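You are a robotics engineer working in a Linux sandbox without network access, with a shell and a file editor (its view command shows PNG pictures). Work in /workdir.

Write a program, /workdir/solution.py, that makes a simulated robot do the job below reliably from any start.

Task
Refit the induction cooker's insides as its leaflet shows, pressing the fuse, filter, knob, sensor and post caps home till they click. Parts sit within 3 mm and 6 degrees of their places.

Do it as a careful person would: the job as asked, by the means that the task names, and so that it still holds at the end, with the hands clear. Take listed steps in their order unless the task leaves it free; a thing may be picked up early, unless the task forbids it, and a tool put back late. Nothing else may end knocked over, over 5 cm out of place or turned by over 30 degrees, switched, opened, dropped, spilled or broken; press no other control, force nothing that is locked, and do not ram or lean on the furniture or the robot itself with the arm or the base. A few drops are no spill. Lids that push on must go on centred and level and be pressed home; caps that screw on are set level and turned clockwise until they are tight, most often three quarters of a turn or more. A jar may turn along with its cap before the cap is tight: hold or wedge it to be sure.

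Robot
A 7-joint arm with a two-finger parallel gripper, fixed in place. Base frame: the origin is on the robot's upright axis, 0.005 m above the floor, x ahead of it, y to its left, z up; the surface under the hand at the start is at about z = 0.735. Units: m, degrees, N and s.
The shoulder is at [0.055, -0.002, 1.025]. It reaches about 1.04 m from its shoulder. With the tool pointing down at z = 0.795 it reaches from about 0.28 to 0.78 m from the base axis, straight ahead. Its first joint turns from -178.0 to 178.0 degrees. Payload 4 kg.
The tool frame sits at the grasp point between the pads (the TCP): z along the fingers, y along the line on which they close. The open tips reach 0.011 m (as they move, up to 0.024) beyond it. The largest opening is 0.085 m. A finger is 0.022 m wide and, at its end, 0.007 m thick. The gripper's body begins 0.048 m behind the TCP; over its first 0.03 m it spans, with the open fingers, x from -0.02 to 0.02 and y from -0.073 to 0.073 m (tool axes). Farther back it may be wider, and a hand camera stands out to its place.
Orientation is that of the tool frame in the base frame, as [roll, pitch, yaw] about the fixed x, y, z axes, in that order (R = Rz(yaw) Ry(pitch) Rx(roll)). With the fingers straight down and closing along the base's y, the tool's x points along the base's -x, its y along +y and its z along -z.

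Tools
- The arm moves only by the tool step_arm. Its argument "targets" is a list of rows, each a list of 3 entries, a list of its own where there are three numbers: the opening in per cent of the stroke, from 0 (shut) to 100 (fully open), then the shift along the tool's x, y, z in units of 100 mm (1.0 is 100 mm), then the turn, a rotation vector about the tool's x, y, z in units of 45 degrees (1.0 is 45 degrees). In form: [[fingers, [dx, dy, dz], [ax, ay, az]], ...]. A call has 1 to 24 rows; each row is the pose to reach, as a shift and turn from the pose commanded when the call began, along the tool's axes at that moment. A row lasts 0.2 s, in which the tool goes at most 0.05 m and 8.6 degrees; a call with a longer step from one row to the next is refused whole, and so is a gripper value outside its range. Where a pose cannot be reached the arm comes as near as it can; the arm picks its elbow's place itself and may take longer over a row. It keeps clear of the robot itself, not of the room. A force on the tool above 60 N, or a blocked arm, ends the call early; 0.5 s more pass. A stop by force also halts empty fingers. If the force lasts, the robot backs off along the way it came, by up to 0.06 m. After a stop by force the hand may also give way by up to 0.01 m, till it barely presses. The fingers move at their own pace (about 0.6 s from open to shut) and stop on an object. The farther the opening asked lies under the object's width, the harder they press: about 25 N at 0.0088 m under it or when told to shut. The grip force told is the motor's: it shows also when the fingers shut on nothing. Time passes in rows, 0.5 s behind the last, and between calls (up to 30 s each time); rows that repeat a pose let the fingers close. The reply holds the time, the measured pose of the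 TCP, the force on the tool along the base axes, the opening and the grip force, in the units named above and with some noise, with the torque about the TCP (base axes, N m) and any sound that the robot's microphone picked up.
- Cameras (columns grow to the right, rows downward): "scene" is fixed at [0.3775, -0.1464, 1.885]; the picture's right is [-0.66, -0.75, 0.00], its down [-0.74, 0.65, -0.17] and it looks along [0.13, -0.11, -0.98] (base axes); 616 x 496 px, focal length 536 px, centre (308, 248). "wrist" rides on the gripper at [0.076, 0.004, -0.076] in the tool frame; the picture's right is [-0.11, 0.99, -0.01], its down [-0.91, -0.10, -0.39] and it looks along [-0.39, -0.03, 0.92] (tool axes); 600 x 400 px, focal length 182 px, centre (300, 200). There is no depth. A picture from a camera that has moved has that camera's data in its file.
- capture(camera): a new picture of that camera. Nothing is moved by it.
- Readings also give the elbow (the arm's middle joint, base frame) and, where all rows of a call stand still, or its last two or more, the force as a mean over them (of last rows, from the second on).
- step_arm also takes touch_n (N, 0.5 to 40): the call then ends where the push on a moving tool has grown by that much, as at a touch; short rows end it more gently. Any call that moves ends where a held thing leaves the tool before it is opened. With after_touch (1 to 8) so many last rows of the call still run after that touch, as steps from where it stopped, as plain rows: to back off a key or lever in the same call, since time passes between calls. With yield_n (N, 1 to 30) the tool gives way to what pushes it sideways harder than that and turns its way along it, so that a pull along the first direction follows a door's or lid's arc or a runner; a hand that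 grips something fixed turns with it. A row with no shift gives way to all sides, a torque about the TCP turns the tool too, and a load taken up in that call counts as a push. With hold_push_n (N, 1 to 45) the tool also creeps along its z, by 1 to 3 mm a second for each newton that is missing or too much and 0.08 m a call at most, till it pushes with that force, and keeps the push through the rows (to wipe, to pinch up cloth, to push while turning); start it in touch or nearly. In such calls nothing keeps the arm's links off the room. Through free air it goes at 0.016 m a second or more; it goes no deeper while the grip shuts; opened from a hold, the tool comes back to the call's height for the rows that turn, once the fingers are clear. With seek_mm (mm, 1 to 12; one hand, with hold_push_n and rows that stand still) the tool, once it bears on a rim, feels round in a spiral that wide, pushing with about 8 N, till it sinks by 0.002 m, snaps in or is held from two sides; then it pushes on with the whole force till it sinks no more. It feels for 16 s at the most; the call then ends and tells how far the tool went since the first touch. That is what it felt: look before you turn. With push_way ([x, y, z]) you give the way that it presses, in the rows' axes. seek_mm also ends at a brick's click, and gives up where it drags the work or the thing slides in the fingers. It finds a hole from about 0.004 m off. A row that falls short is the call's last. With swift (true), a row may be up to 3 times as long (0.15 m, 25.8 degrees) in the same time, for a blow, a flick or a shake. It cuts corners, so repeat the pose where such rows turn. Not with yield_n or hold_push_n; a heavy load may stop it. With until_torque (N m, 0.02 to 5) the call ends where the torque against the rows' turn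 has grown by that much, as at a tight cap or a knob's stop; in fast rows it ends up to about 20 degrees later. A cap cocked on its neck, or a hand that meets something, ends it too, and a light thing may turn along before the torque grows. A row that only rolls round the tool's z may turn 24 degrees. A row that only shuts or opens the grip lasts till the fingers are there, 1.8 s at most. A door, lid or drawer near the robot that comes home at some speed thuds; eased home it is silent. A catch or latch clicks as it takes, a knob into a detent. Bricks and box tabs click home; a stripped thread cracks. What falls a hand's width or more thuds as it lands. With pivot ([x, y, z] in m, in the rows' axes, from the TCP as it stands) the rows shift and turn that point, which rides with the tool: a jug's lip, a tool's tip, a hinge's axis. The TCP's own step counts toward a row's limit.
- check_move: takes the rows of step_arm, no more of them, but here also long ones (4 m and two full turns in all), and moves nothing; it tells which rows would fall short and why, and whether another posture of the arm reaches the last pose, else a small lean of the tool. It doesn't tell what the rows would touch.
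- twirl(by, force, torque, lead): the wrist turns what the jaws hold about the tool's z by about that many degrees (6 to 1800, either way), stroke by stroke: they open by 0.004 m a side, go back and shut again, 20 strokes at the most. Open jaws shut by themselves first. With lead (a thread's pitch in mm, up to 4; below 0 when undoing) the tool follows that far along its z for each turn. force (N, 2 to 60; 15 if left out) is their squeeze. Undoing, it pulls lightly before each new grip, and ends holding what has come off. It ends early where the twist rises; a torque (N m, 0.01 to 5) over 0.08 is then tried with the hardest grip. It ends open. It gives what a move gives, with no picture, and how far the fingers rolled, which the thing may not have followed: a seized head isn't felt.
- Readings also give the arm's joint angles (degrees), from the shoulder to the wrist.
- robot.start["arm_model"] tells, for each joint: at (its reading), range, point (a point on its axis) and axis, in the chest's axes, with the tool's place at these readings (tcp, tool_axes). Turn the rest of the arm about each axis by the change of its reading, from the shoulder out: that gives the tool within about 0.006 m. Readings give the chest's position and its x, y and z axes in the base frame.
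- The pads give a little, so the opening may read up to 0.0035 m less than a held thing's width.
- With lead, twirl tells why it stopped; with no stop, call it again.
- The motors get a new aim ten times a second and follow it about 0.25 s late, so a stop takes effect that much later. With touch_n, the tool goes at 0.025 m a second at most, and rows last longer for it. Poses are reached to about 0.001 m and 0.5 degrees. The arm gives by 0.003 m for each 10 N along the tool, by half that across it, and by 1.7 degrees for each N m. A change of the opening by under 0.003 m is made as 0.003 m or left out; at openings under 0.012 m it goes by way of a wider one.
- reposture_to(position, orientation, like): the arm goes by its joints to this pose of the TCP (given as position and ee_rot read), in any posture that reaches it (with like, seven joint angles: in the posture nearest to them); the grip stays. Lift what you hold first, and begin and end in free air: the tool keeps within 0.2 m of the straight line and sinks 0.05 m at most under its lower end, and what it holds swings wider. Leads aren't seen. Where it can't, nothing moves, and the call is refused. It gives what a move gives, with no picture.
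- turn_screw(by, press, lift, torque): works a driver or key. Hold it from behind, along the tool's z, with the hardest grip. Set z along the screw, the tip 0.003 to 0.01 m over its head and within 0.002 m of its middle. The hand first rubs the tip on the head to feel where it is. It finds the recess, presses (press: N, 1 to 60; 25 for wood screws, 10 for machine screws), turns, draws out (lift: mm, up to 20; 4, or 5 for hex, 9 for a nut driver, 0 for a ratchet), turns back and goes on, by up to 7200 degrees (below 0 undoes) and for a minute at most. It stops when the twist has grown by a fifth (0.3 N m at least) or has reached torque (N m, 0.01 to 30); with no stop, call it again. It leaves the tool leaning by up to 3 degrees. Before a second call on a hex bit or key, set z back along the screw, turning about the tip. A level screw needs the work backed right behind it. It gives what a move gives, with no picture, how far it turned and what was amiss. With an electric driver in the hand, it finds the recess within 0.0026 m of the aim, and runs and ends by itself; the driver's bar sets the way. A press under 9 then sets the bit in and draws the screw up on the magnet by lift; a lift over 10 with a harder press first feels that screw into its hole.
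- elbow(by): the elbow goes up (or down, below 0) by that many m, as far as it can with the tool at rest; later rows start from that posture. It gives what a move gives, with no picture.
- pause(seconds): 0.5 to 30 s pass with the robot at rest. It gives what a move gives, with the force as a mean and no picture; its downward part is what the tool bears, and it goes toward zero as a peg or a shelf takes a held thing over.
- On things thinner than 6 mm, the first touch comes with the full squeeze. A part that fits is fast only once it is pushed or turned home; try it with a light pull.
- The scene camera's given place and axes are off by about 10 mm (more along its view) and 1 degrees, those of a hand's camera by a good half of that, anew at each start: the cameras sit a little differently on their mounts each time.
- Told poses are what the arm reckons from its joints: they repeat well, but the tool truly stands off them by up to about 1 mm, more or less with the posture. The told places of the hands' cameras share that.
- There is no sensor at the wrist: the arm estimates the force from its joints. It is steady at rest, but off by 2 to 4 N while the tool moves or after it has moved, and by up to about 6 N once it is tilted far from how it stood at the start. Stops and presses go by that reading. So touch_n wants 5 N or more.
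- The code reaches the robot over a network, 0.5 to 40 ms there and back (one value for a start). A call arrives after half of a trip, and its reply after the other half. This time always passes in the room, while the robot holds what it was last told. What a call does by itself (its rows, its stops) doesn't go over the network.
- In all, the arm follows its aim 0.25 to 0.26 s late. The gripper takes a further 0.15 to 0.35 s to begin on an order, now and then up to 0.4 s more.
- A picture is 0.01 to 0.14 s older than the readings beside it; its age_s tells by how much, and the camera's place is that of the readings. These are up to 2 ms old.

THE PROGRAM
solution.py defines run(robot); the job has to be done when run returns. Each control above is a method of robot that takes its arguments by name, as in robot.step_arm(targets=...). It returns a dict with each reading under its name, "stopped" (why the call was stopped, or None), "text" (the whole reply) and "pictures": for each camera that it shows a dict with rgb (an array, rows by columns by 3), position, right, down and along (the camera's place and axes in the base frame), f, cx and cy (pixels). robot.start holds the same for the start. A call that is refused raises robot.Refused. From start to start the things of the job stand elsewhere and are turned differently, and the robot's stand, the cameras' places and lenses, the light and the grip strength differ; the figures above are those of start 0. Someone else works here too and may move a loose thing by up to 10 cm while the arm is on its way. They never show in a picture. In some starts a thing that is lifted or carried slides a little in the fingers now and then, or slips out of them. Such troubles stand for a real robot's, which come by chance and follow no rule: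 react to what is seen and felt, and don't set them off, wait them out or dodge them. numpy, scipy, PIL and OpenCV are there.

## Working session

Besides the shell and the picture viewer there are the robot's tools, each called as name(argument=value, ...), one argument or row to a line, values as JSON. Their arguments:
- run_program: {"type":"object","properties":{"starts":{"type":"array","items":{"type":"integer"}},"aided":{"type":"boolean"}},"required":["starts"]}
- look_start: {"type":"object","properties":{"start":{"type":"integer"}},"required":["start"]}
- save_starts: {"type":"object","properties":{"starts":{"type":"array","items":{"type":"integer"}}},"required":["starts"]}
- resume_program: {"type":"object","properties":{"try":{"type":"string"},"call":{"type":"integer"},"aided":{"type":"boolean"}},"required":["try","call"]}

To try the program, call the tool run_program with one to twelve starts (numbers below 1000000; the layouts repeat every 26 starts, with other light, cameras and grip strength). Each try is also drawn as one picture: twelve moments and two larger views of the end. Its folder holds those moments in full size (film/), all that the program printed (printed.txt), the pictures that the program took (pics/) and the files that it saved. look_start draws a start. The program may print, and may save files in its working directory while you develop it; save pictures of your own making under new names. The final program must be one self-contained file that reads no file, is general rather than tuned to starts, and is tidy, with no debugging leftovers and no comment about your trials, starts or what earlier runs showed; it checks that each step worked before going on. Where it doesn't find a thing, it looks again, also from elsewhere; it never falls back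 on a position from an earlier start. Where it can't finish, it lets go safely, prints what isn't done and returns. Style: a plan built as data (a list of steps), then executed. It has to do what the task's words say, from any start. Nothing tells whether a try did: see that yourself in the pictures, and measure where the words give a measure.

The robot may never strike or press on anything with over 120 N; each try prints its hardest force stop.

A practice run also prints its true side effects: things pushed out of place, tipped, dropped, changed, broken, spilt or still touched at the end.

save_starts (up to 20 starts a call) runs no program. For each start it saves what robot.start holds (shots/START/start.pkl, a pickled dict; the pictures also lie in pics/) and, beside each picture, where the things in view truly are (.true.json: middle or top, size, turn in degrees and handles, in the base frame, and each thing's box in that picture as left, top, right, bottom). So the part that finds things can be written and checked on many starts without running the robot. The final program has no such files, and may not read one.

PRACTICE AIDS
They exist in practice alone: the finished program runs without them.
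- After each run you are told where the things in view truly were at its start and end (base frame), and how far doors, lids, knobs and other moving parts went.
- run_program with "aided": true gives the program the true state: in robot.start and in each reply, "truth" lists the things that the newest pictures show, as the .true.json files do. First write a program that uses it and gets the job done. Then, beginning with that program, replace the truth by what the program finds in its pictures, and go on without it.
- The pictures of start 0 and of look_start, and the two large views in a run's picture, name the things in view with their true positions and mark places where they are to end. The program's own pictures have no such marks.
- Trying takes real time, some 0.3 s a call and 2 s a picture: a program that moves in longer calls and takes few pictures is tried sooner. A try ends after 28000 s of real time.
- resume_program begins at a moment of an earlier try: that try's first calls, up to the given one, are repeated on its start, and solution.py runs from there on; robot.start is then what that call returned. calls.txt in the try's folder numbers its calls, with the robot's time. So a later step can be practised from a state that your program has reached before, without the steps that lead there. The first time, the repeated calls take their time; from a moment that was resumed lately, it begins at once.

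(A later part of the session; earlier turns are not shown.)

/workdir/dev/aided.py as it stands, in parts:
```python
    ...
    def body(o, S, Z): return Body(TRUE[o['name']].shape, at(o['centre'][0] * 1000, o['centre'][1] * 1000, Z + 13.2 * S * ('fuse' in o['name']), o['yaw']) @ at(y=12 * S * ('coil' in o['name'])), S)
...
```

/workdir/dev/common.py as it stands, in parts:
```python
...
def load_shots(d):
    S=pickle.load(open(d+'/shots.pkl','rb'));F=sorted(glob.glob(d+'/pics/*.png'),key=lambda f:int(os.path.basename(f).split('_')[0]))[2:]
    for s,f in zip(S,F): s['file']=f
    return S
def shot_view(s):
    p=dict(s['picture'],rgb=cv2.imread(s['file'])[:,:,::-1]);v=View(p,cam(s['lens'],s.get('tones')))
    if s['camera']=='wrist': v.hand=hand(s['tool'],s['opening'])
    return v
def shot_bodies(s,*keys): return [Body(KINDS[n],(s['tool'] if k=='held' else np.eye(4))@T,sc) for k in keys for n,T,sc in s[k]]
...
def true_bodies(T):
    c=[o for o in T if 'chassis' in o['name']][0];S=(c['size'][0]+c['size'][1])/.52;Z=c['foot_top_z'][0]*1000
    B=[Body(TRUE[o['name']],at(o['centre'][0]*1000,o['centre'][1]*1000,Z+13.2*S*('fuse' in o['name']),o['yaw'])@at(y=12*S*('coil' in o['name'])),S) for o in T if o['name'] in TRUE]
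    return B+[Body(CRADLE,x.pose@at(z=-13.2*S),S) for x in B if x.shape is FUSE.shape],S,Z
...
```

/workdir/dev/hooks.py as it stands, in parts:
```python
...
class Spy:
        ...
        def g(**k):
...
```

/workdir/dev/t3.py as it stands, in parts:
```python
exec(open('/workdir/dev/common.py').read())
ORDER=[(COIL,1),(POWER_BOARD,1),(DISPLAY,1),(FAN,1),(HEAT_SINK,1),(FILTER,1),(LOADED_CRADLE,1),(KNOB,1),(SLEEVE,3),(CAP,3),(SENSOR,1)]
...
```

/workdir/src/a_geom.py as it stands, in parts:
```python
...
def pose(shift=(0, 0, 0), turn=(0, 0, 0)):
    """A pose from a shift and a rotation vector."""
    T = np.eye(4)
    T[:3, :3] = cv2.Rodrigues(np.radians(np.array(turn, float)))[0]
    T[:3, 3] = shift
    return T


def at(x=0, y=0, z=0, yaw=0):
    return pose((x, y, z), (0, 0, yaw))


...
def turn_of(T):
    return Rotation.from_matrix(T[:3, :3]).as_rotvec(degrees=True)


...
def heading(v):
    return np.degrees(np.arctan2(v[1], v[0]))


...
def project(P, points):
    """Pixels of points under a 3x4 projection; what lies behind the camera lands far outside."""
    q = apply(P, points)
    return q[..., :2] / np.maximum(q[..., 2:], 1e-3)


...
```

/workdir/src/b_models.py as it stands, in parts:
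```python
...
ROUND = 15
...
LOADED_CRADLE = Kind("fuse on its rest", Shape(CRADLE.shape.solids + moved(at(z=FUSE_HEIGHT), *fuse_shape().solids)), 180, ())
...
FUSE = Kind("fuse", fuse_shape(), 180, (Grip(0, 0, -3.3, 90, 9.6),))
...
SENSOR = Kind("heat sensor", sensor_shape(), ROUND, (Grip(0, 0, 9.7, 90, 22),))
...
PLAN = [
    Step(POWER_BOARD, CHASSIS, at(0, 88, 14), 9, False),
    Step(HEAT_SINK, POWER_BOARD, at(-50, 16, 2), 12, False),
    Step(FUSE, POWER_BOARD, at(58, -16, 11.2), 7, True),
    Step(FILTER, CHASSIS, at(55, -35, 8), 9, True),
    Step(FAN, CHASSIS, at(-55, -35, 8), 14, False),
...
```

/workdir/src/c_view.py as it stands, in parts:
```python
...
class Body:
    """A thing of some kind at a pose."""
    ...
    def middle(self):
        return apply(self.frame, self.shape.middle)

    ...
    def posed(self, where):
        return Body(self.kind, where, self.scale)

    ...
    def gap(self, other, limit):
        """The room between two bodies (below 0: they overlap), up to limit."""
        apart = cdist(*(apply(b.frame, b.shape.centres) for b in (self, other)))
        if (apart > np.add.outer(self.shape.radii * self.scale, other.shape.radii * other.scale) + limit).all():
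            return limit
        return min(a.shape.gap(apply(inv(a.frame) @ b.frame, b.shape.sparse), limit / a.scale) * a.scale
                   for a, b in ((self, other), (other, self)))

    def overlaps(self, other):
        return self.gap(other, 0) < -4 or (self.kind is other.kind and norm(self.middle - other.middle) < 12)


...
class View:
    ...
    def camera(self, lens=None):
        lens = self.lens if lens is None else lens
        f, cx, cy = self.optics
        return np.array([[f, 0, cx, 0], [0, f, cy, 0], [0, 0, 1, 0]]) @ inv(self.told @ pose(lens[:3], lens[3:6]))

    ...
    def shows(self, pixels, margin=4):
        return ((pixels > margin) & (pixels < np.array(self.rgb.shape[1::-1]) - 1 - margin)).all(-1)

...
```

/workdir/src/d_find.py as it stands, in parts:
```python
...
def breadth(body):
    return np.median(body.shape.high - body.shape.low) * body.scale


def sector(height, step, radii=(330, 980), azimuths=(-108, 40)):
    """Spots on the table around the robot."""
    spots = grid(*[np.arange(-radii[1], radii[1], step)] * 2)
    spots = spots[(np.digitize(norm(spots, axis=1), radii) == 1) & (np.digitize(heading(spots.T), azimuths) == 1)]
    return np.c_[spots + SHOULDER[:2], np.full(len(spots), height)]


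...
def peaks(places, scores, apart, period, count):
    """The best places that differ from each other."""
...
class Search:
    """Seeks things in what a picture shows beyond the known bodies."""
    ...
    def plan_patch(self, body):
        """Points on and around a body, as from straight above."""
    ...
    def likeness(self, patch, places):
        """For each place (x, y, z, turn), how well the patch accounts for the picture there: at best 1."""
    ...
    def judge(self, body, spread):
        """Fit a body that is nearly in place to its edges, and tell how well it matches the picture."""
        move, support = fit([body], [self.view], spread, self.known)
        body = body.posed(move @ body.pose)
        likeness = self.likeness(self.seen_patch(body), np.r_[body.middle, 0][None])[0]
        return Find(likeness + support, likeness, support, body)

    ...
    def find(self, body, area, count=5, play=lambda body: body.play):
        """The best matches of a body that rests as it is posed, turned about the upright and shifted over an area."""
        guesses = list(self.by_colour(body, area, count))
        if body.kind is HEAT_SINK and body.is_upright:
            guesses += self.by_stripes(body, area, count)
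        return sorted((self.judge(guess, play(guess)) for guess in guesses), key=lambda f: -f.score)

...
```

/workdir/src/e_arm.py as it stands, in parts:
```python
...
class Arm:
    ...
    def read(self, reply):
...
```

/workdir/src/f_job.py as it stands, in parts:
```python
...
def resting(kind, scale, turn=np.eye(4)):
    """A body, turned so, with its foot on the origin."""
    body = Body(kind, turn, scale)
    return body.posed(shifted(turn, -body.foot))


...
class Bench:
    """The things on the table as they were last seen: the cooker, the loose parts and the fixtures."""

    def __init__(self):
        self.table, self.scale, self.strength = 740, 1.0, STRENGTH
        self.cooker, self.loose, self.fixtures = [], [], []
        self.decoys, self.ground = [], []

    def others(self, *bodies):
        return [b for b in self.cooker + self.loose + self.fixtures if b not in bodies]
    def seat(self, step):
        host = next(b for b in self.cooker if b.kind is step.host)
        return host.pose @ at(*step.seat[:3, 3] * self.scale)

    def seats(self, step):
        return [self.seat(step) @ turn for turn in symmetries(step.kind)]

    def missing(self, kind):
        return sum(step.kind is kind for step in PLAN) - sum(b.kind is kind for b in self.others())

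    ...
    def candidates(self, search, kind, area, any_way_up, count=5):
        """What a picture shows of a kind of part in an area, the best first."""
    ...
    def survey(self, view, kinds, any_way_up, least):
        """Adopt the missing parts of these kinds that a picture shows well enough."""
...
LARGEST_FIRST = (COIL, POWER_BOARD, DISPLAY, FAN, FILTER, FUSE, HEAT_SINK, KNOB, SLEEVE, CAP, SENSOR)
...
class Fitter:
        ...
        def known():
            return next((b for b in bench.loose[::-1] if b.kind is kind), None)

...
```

View /workdir/v/a.png

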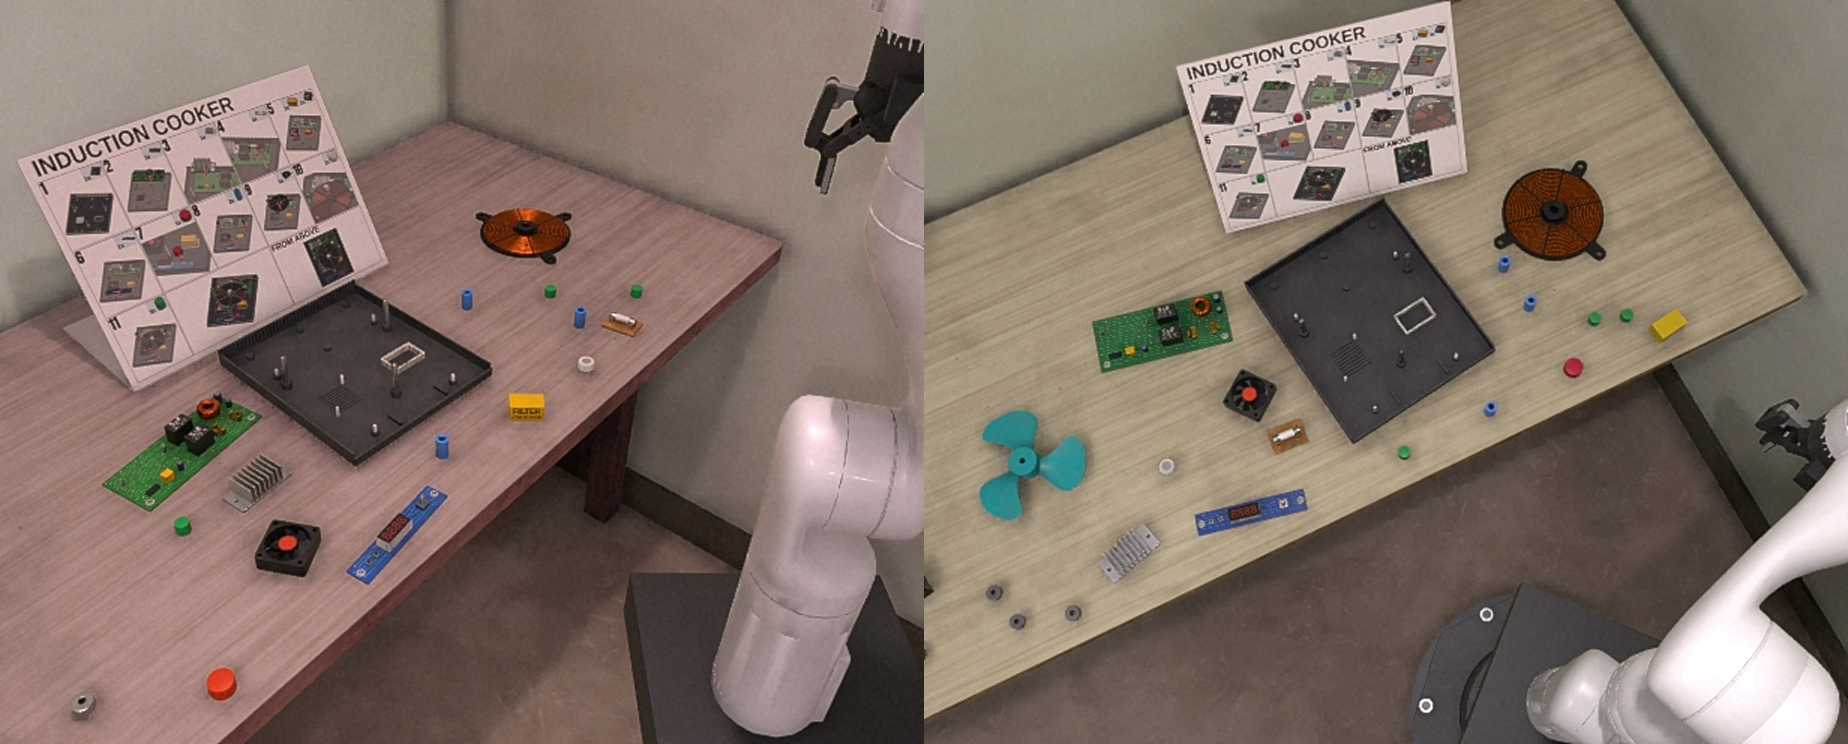

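```bash
cd /workdir && export OMP_NUM_THREADS=1; cat dev/t3.py; python3 - <<'E'
exec(open('/workdir/dev/common.py').read())
for d,kind in (('017_start13',FUSE),('017_start4',SENSOR)):
    S=load_shots('runs/'+d);sc=[x for x in S if x['camera']=='scene'];s=dict(sc[1],lens=sc[-1]['lens'],tones=sc[-1]['tones']);v=shot_view(s)
    n=next(x for x in S if x['loose']);known=shot_bodies(n,'cooker','loose','fixtures');Z=n['table'];sz=known[0].scale
    B,_,_=true_bodies(s['truth']);t=next(b for b in B if b.kind is kind);print(d,t.middle,v.tones[0],v.tones[3],v.tones[12])
    se=Search(v,known);g=resting(LOADED_CRADLE if kind is FUSE else kind,sz)
    f=se.judge(g.posed(at(*t.middle[:2],Z,heading(t.pose[:,0]))),g.play);print('at truth',f[:3],f.body.middle)
    patch=se.plan_patch(g);print(len(patch.points),'plan patch at truth',se.likeness(patch,np.array([np.r_[f.body.middle+(dx,0,0),heading(t.pose[:,0])] for dx in (0,2,4,6,8)])))
    step=min(breadth(g)/3,25);turn=0 if g.period==ROUND else min(np.degrees(step/g.radius),20);spots,turns=sector(Z,step)+(0,0,g.middle[2]),np.arange(0,g.period,turn or g.period)
    places=np.c_[np.repeat(spots,len(turns),0),np.tile(turns,len(spots))];L=se.likeness(patch,places);P=np.array(list(peaks(places,L,2.5*step,g.period,200)));k=np.flatnonzero(norm(P[:,:2]-t.middle[:2],axis=1)<15);print(step,turn,'rank',k,se.likeness(patch,P[k]) if len(k) else None,se.likeness(patch,P[:20]))
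    for f in se.find(g,partial(sector,Z),5): print('  ',np.array(f[:3]),f.body.middle)
E
```

```text
exec(open('/workdir/dev/common.py').read())
ORDER=[(COIL,1),(POWER_BOARD,1),(DISPLAY,1),(FAN,1),(HEAT_SINK,1),(FILTER,1),(LOADED_CRADLE,1),(KNOB,1),(SLEEVE,3),(CAP,3),(SENSOR,1)]
R=[]
for k in map(int,sys.argv[2:]):
    st,T,lens=start_shot(k%100);p=st['pictures']['scene'] if k<100 else parked(k-100)[0]
    v=View(p,cam(lens));B,S,Z=true_bodies(T);learn_table(v,Z);t=time.time()
    s=Search(v,[B[0]]);L=s.find_any_size(LEAFLET,np.arange(.92,1.2,.04),lambda step:sector(Z,step,(600,1150),(-80,-10)))[0];s.add(L.body)
    m=s.background[...,3]<1e4;w=m&(s.background[...,0]>2.4);c=m&~w
    cw,cc=np.median(s.unexplained[w],0),np.median(s.unexplained[c],0)
    v.tones[1:]+=(cw+cc)/2*[.5,1,1];s=Search(v,s.known)
    line='%d S%.2f L%.2f %.2f'%(k,S,L.body.scale,L.score)
    for kind,n in ORDER:
        tb=[b for b in B if b.shape is (CRADLE if kind is LOADED_CRADLE else kind).shape]
        F=s.find(Body(kind,np.eye(4),S),partial(sector,Z),n+4)
        ok=[any(norm((f.body.pose-b.pose)[:2,3])<8 and (kind.period==ROUND or abs(wrap(turn_of(inv(b.pose)@f.body.pose)[2],kind.period))<12) for b in tb) for f in F]
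        for f,o in zip(F,ok): R.append((k,kind.name,o,f.likeness,f.support,min(norm((f.body.pose-b.pose)[:2,3]) for b in tb)))
        if not all(ok[:n]): line+=' | %s %s'%(kind.name,' '.join('%s%.2f/%.2f@%.0f'%('*'*o,*r[3:]) for i,(r,o) in enumerate(zip(R[-len(F):],ok)) if o or i<n))
        s.add(*[f.body for f in F[:n] if f.score>1])
    print(line,'%.0fs'%(time.time()-t),flush=True)
pickle.dump(R,open(sys.argv[1],'wb'))
017_start13 [ 121.   -547.    758.59] [ 2.43  0.2  -0.16] [ 2.71  0.14 -0.1 ] [ 2.34  0.43 -0.6 ]
at truth (np.float64(1.4790800989253992), np.float64(0.8732781410217285), np.float64(0.6058019579036708)) [ 121.25 -544.85  755.21]
156 plan patch at truth [0.46 0.42 0.37 0.32 0.27]
11.394210801998133 20 rank [0 1 2 4] [0.44 0.42 0.41 0.37] [0.44 0.42 0.41 0.4  0.37 0.36 0.36 0.35 0.33 0.32 0.32 0.3  0.3  0.3  0.3  0.3  0.3  0.29 0.29 0.28]
   [1.48 0.87 0.61] [ 121.25 -544.83  755.21]
   [1.43 0.86 0.57] [ 120.62 -544.44  755.21]
   [0.77 0.46 0.31] [ 199.03 -838.26  755.21]
   [0.66 0.36 0.3 ] [ 286.11 -839.11  755.21]
   [0.41 0.14 0.27] [ 230.39 -844.46  755.21]
017_start4 [686.   -80.   742.45] [ 2.24  0.09 -0.21] [ 2.71  0.07 -0.05] [ 2.34  0.36 -0.55]
at truth (np.float64(1.228792157197748), np.float64(0.5018343925476074), np.float64(0.7269577646501405)) [685.05 -79.82 741.32]
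76 plan patch at truth [0.44 0.47 0.42 0.33 0.24]
7.769239030355853 0 rank [5] [0.44] [0.51 0.5  0.49 0.48 0.46 0.44 0.41 0.41 0.4  0.4  0.39 0.39 0.37 0.37 0.36 0.36 0.35 0.35 0.34 0.33]
   [0.79 0.54 0.25] [ 301.83 -511.55  741.32]
   [0.58 0.25 0.33] [ 586.85 -575.12  741.32]
   [0.52 0.35 0.18] [  89.34 -539.34  741.32]
   [0.42 0.21 0.21] [  86.78 -573.54  741.32]
   [0.37 0.25 0.12] [ 136.32 -543.99  741.32]
```

```bash
cd /workdir && export OMP_NUM_THREADS=1; python3 - <<'E'
exec(open('/workdir/dev/common.py').read())
for d,kind in (('017_start13',FUSE),):
    S=load_shots('runs/'+d);sc=[x for x in S if x['camera']=='scene'];s=dict(sc[1],lens=sc[-1]['lens'],tones=sc[-1]['tones']);v=shot_view(s)
    n=next(x for x in S if x['loose']);known=shot_bodies(n,'cooker','fixtures')+shot_bodies(n,'loose')[:5];Z=n['table'];sz=known[0].scale
    b=Bench();b.table,b.scale=Z,sz;b.cooker,b.fixtures,b.loose=known[:1],known[1:2],known[2:]
    se=Search(v,known);g=resting(LOADED_CRADLE if kind is FUSE else kind,sz)
    for f in se.find(g,partial(sector,Z),5,b.play): print('  ',np.array(f[:3]),f.body.middle,[(k.kind.name,f.body.gap(k,0)) for k in known if f.body.overlaps(k)])
    print(b.missing(FUSE),[(f[:3]) for f in b.candidates(se,FUSE,partial(sector,Z),False,5)])
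E
```

```text
   [1.48 0.87 0.61] [ 121.25 -544.83  755.21] []
   [1.43 0.86 0.57] [ 120.62 -544.44  755.21] []
   [0.77 0.46 0.31] [ 199.03 -838.26  755.21] []
   [0.66 0.36 0.3 ] [ 286.11 -839.11  755.21] []
   [0.41 0.14 0.27] [ 230.39 -844.46  755.21] []
1 [(np.float64(1.4825654733821991), np.float64(0.8732781410217285), np.float64(0.6092873323604706)), (np.float64(1.4298746147808816), np.float64(0.8581271767616272), np.float64(0.5717474380192545)), (np.float64(0.7696797166119467), np.float64(0.4582299781685506), np.float64(0.31144973844339613)), (np.float64(0.6638325929823045), np.float64(0.3591769095483351), np.float64(0.30465568343396937)), (np.float64(0.40939022988884827), np.float64(0.1352033438897733), np.float64(0.274186885999075))]
```

```bash
cd /workdir && export OMP_NUM_THREADS=1; ls runs/017_start13/pics | head -14; python3 - <<'E'
exec(open('/workdir/dev/common.py').read())
def note(*a): print(*a)
S=load_shots('runs/017_start13');sc=[x for x in S if x['camera']=='scene'];print([(x['call'],x.get('file')) for x in sc[:4]],len(S),len(glob.glob('runs/017_start13/pics/*.png')));s=dict(sc[1],lens=sc[2]['lens'],tones=sc[2]['tones']);v=shot_view(s)
n=next(x for x in S if x['loose']);known=shot_bodies(n,'cooker','fixtures');print([k.kind.name for k in known])
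b=Bench();b.table,b.scale=n['table'],known[0].scale;b.cooker,b.fixtures=known[:1],known[1:2]
b.survey(v,LARGEST_FIRST[:6],False,1.0)
E
```

```text
000_scene.json
000_scene.png
000_wrist.json
000_wrist.png
004_scene.json
004_scene.png
009_wrist.json
009_wrist.png
012_wrist.json
012_wrist.png
016_wrist.json
016_wrist.png
020_wrist.json
020_wrist.png
[(3, 'runs/017_start13/pics/004_scene.png'), (25, 'runs/017_start13/pics/031_scene.png'), (52, 'runs/017_start13/pics/065_scene.png'), (131, 'runs/017_start13/pics/156_scene.png')] 122 124
['chassis', 'leaflet']
survey coil [0.85 0.45] [ 233.93 -794.18  755.  ] [ 0. -0.  1.]
survey power board [0.86 0.61] [ 657.35 -296.65  759.61] [0. 0. 1.]
survey display board [0.82 0.77] [ 400.95 -174.33  755.67] [0. 0. 1.]
survey fan [0.8 0.8] [ 512.24 -145.98  755.11] [-0. -0.  1.]
survey filter [0.85 0.76] [ 259.7  -362.08  757.95] [ 0. -0.  1.]
```

```bash
cd /workdir && for k in 6 7 8; do echo "--- $k"; grep -B2 "TROUBLE" runs/017_start$k/log.txt | cut -c1-150 | head -12; done; cat runs/01[67]*/log.txt | grep -h " held " | python3 -c "
import sys,re,numpy as np
R=[]
for l in sys.stdin:
    m=re.search(r'held (\S+) (\S+) (\S+) (\S+) (\S+) \(array\(\[(.*?)\]\), (\d+)',l)
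    if m: R.append([float(x) for x in m.groups()[:5]]+[float(x) for x in m[6].split(',')]+[int(m[7])])
R=np.array(R);np.set_printoptions(precision=2,suppress=True);print(len(R));print(R[(abs(R[:,5:8]).max(1)>1.9)|(R[:,8]>3)][:40])"
```

```text
--- 6
[138 33] track [ 646.22 -122.88  743.16] 0.736
[141 33] track [ 646.22 -122.88  743.16] 0.005
[141 33] TROUBLE the filter does not lie as it was seen
--
[164 35] cooker [ 0.45  0.46 -0.42] 0.104 0.597
[167 35] held 3.842 0.316 0.530 0.552 26.900 (array([-0.1 ,  0.11,  2.92]), 1)
[167 35] TROUBLE the filter has slid in the fingers
--
[238 43] width 57.900 58.070
[245 43] held 1.520 0.233 0.148 0.692 57.900 (array([0.88, 0.12, 6.34]), 1)
[245 43] TROUBLE the fan has slid in the fingers
--
--- 7
[46 32] cooker [-0.11  0.35  0.02] -0.030 0.760
[49 32] held -0.324 0.279 0.281 0.565 51.500 (array([-1.01, -0.07, -0.17]), 0)
[49 32] TROUBLE the power board has slid in the fingers
--
[606 75] track [  93.39 -646.07  751.87] 0.620
[609 75] track [  93.39 -646.06  751.87] 0.010
[609 75] TROUBLE the post cap does not lie as it was seen
--- 8
[175 39] width 28.000 28.116
[183 39] held 1.010 6.306 0.381 0.428 28.000 (array([-0.23, -0.03, -0.05]), 0)
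[183 39] TROUBLE the filter has slid in the fingers
398
[[ 0.3   0.33  0.49  0.49  9.7  -0.24 -0.28  1.28 18.  ]
 [-0.57  0.35  0.52  0.49  9.7  -0.74 -0.2   0.13 18.  ]
 [ 0.56  0.91  0.47  0.49  9.7  -0.25  0.28  1.2  18.  ]
 [-0.24  0.36  0.41  0.49  9.7  -0.26 -0.05  0.76 18.  ]
 [-0.14  1.69  0.52  0.48  9.2  -0.29  0.06  0.42  8.  ]
 [ 0.41  0.98  0.44  0.48  9.2   0.65 -0.14  0.9   9.  ]
 [-1.84  1.71  0.48  0.48 24.3   0.32 -0.33 -1.96  0.  ]
 [-0.64  0.14  0.53  0.49  9.1  -0.14 -0.05 -0.21 10.  ]
 [-0.1   0.42  0.49  0.49  9.1  -0.57  0.29  0.64 10.  ]
 [-0.14  1.38  0.49  0.49  9.1  -0.68 -0.14  0.66 11.  ]
 [-0.83  1.87  0.64  0.56  9.5  -0.37  0.18  1.08 10.  ]
 [ 0.13  0.28  0.59  0.56  9.5   0.07 -0.01  1.52 10.  ]
 [ 0.4   0.4   0.75  0.63  9.6   0.19 -0.24  2.    9.  ]
 [ 0.07  0.4   0.69  0.63  9.6  -0.62  0.36  1.7   9.  ]
 [ 2.15  1.41  0.5   0.49 26.4  -0.3  -0.38  1.92  1.  ]
 [ 1.71  0.47  0.45  0.48 32.1   2.01 -0.43 -1.9   1.  ]
 [ 0.29  1.43  0.72  0.64 10.4  -0.38  0.41  0.3  19.  ]
 [-0.17  1.53  0.74  0.64 10.4  -0.18  0.23  0.06 20.  ]
 [-0.38  0.21  0.63  0.57 10.4  -0.26  0.09 -0.18 10.  ]
 [ 0.1   1.43  0.7   0.57 10.4  -0.91  0.44  1.06 10.  ]
 [ 0.04  1.16  0.4   0.44 16.8   0.58 -0.69 -1.93  1.  ]
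 [ 0.88  4.41  0.38  0.42 28.4  -0.48  0.23  1.85  4.  ]
 [ 0.73  0.05  0.58  0.48  9.2   0.07  0.25  0.08  9.  ]
 [-0.13  0.48  0.56  0.48  9.2  -0.65  0.28 -0.61  9.  ]
 [-0.03  1.15  0.59  0.52  9.9  -0.61  0.23 -0.56 10.  ]
 [ 0.03  1.99  0.6   0.52  9.9  -0.14  0.29 -0.53 10.  ]
 [ 1.55  2.06  0.61  0.56  9.6  -0.6  -0.61  1.69 10.  ]
 [-0.15  2.36  0.56  0.56  9.6  -1.5  -0.89  0.67 10.  ]
 [ 3.84  0.32  0.53  0.55 26.9  -0.1   0.11  2.92  1.  ]
 [ 1.52  0.23  0.15  0.69 57.9   0.88  0.12  6.34  1.  ]
 [-0.14  3.82  0.53  0.51  9.4  -0.56  0.37  0.52 10.  ]
 [-0.34  2.33  0.61  0.51  9.4   0.18  1.07  0.74 10.  ]]
```

```bash
cd /workdir && export OMP_NUM_THREADS=1; cat > dev/t8.py <<'E'
exec(open('/workdir/dev/common.py').read())
import re
R={}
for d in sorted(glob.glob('runs/01[67]_start*')):
    L=open(d+'/log.txt').read();calls={int(c) for c in re.findall(r'\[(\d+) \d+\] seated',L)}
    for s in load_shots(d):
        if s['call'] not in calls: continue
        v=shot_view(s);C=shot_bodies(s,'cooker');Lo=shot_bodies(s,'loose');p=Lo[-1];b=Bench();b.cooker=C;b.scale=p.scale;step=PLAN[len(C)-1]
        p.pose=min(b.seats(step),key=lambda T:norm(turn_of(inv(T)@p.pose)));se=Search(v,C+Lo[:-1]);sp=(.2,.2,1,.01,.01,.02)
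        f=se.judge(p,sp);g=[se.judge(p.posed(p.pose@at(*o)),sp) for o in ((5,0),(0,5),(-5,0),(0,-5))];g=max(g,key=lambda f:f.score)
        R.setdefault(p.kind.name,[]).append([*f[:3],*g[:3]])
for k,v in R.items(): v=np.array(v);print('%-14s'%k,len(v),'min',v[:,:3].min(0),'med',np.median(v[:,:3],0),'off5 med',np.median(v[:,3:],0),'max',v[:,3:].max(0),'min margin %.2f'%(v[:,0]-v[:,3]).min())
E
python3 dev/t8.py
```

```text
power board    13 min [1.02 0.66 0.36] med [1.14 0.72 0.43] off5 med [0.88 0.6  0.24] max [0.99 0.69 0.31] min margin 0.25
heat sink      13 min [1.28 0.64 0.64] med [1.56 0.73 0.82] off5 med [1.31 0.61 0.68] max [1.38 0.67 0.73] min margin 0.15
fuse           14 min [1.39 0.7  0.57] med [1.55 0.83 0.72] off5 med [1.21 0.79 0.4 ] max [1.55 0.84 0.87] min margin -0.03
filter         23 min [1.47 0.86 0.56] med [1.55 0.91 0.66] off5 med [1.23 0.86 0.35] max [1.44 0.93 0.51] min margin 0.22
fan            12 min [1.25 0.73 0.51] med [1.44 0.75 0.7 ] off5 med [0.87 0.64 0.26] max [0.94 0.69 0.34] min margin 0.43
display board  12 min [1.22 0.69 0.5 ] med [1.3  0.72 0.58] off5 med [0.97 0.6  0.39] max [1.06 0.64 0.44] min margin 0.29
knob           24 min [1.44 0.85 0.57] med [1.61 0.9  0.7 ] off5 med [1.19 0.86 0.31] max [1.3  0.91 0.43] min margin 0.23
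sleeve         35 min [1.18 0.68 0.42] med [1.34 0.78 0.56] off5 med [0.89 0.64 0.27] max [1.23 0.85 0.43] min margin 0.17
coil           11 min [1.2  0.76 0.41] med [1.32 0.83 0.48] off5 med [1.09 0.78 0.29] max [1.15 0.85 0.33] min margin 0.15
heat sensor    18 min [1.21 0.63 0.52] med [1.43 0.76 0.69] off5 med [0.92 0.6  0.32] max [1.19 0.8  0.43] min margin 0.30
post cap       55 min [0.91 0.68 0.19] med [1.26 0.78 0.49] off5 med [0.96 0.68 0.32] max [1.53 0.87 0.68] min margin -0.05
```

```bash
cd /workdir && export OMP_NUM_THREADS=1; grep -h "heard" runs/01[367]*/log.txt | sed 's/.*heard/heard/' | sort | uniq -c; cat > dev/t9.py <<'E'
exec(open('/workdir/dev/common.py').read())
import re
R={}
for d in sorted(glob.glob('runs/01[67]_start*'))[int(sys.argv[1])::2]:
    L=open(d+'/log.txt').read();calls={int(c) for c in re.findall(r'\[(\d+) \d+\] seated',L)}
    for s in load_shots(d):
        if s['call'] not in calls: continue
        v=shot_view(s);C=shot_bodies(s,'cooker');Lo=shot_bodies(s,'loose');b=Bench();b.cooker=C+Lo[-1:];b.scale=C[0].scale
        if len(C)>14: continue
        step=PLAN[len(C)];p=Body(step.kind,b.seat(step),b.scale)
        if not v.shows(project(v.camera(),p.middle)): continue
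        f=Search(v,C+Lo).judge(p,(.2,.2,1,.01,.01,.02));R.setdefault(p.kind.name,[]).append(f[:3])
for k,v in R.items(): v=np.array(v);print('%-14s'%k,len(v),'med',np.median(v,0),'max',v.max(0))
E
python3 dev/t9.py 0 > /tmp/a & python3 dev/t9.py 1; wait; cat /tmp/a
```

```text
     94 heard': 'snap'}
heat sink      6 med [0.32 0.16 0.17] max [0.48 0.32 0.22]
fuse           6 med [0.62 0.29 0.29] max [0.69 0.41 0.37]
filter         7 med [0.1  0.01 0.06] max [0.27 0.05 0.23]
fan            11 med [ 0.05 -0.1   0.15] max [0.15 0.   0.18]
display board  6 med [ 0.14 -0.02  0.15] max [0.21 0.04 0.16]
knob           6 med [ 0.14 -0.01  0.15] max [0.2  0.03 0.18]
sleeve         20 med [0. 0. 0.] max [0.24 0.13 0.14]
coil           5 med [0.06 0.03 0.05] max [0.09 0.03 0.06]
heat sensor    5 med [-0.17 -0.28  0.11] max [-0.07 -0.17  0.13]
post cap       29 med [0. 0. 0.] max [0.17 0.06 0.13]
heat sink      7 med [0.31 0.11 0.16] max [0.39 0.28 0.22]
fuse           7 med [0.45 0.18 0.3 ] max [0.8  0.39 0.41]
filter         7 med [0.14 0.02 0.08] max [0.19 0.06 0.19]
fan            12 med [ 0.1  -0.09  0.14] max [0.19 0.04 0.22]
display board  6 med [0.17 0.   0.14] max [0.21 0.06 0.21]
knob           6 med [ 0.12 -0.01  0.13] max [0.15 0.01 0.19]
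sleeve         20 med [0.12 0.02 0.1 ] max [0.31 0.14 0.23]
coil           6 med [0.08 0.02 0.08] max [0.14 0.06 0.13]
heat sensor    6 med [ 0.07 -0.05  0.13] max [0.3  0.11 0.18]
post cap       28 med [0.   0.   0.03] max [0.16 0.1  0.14]
```

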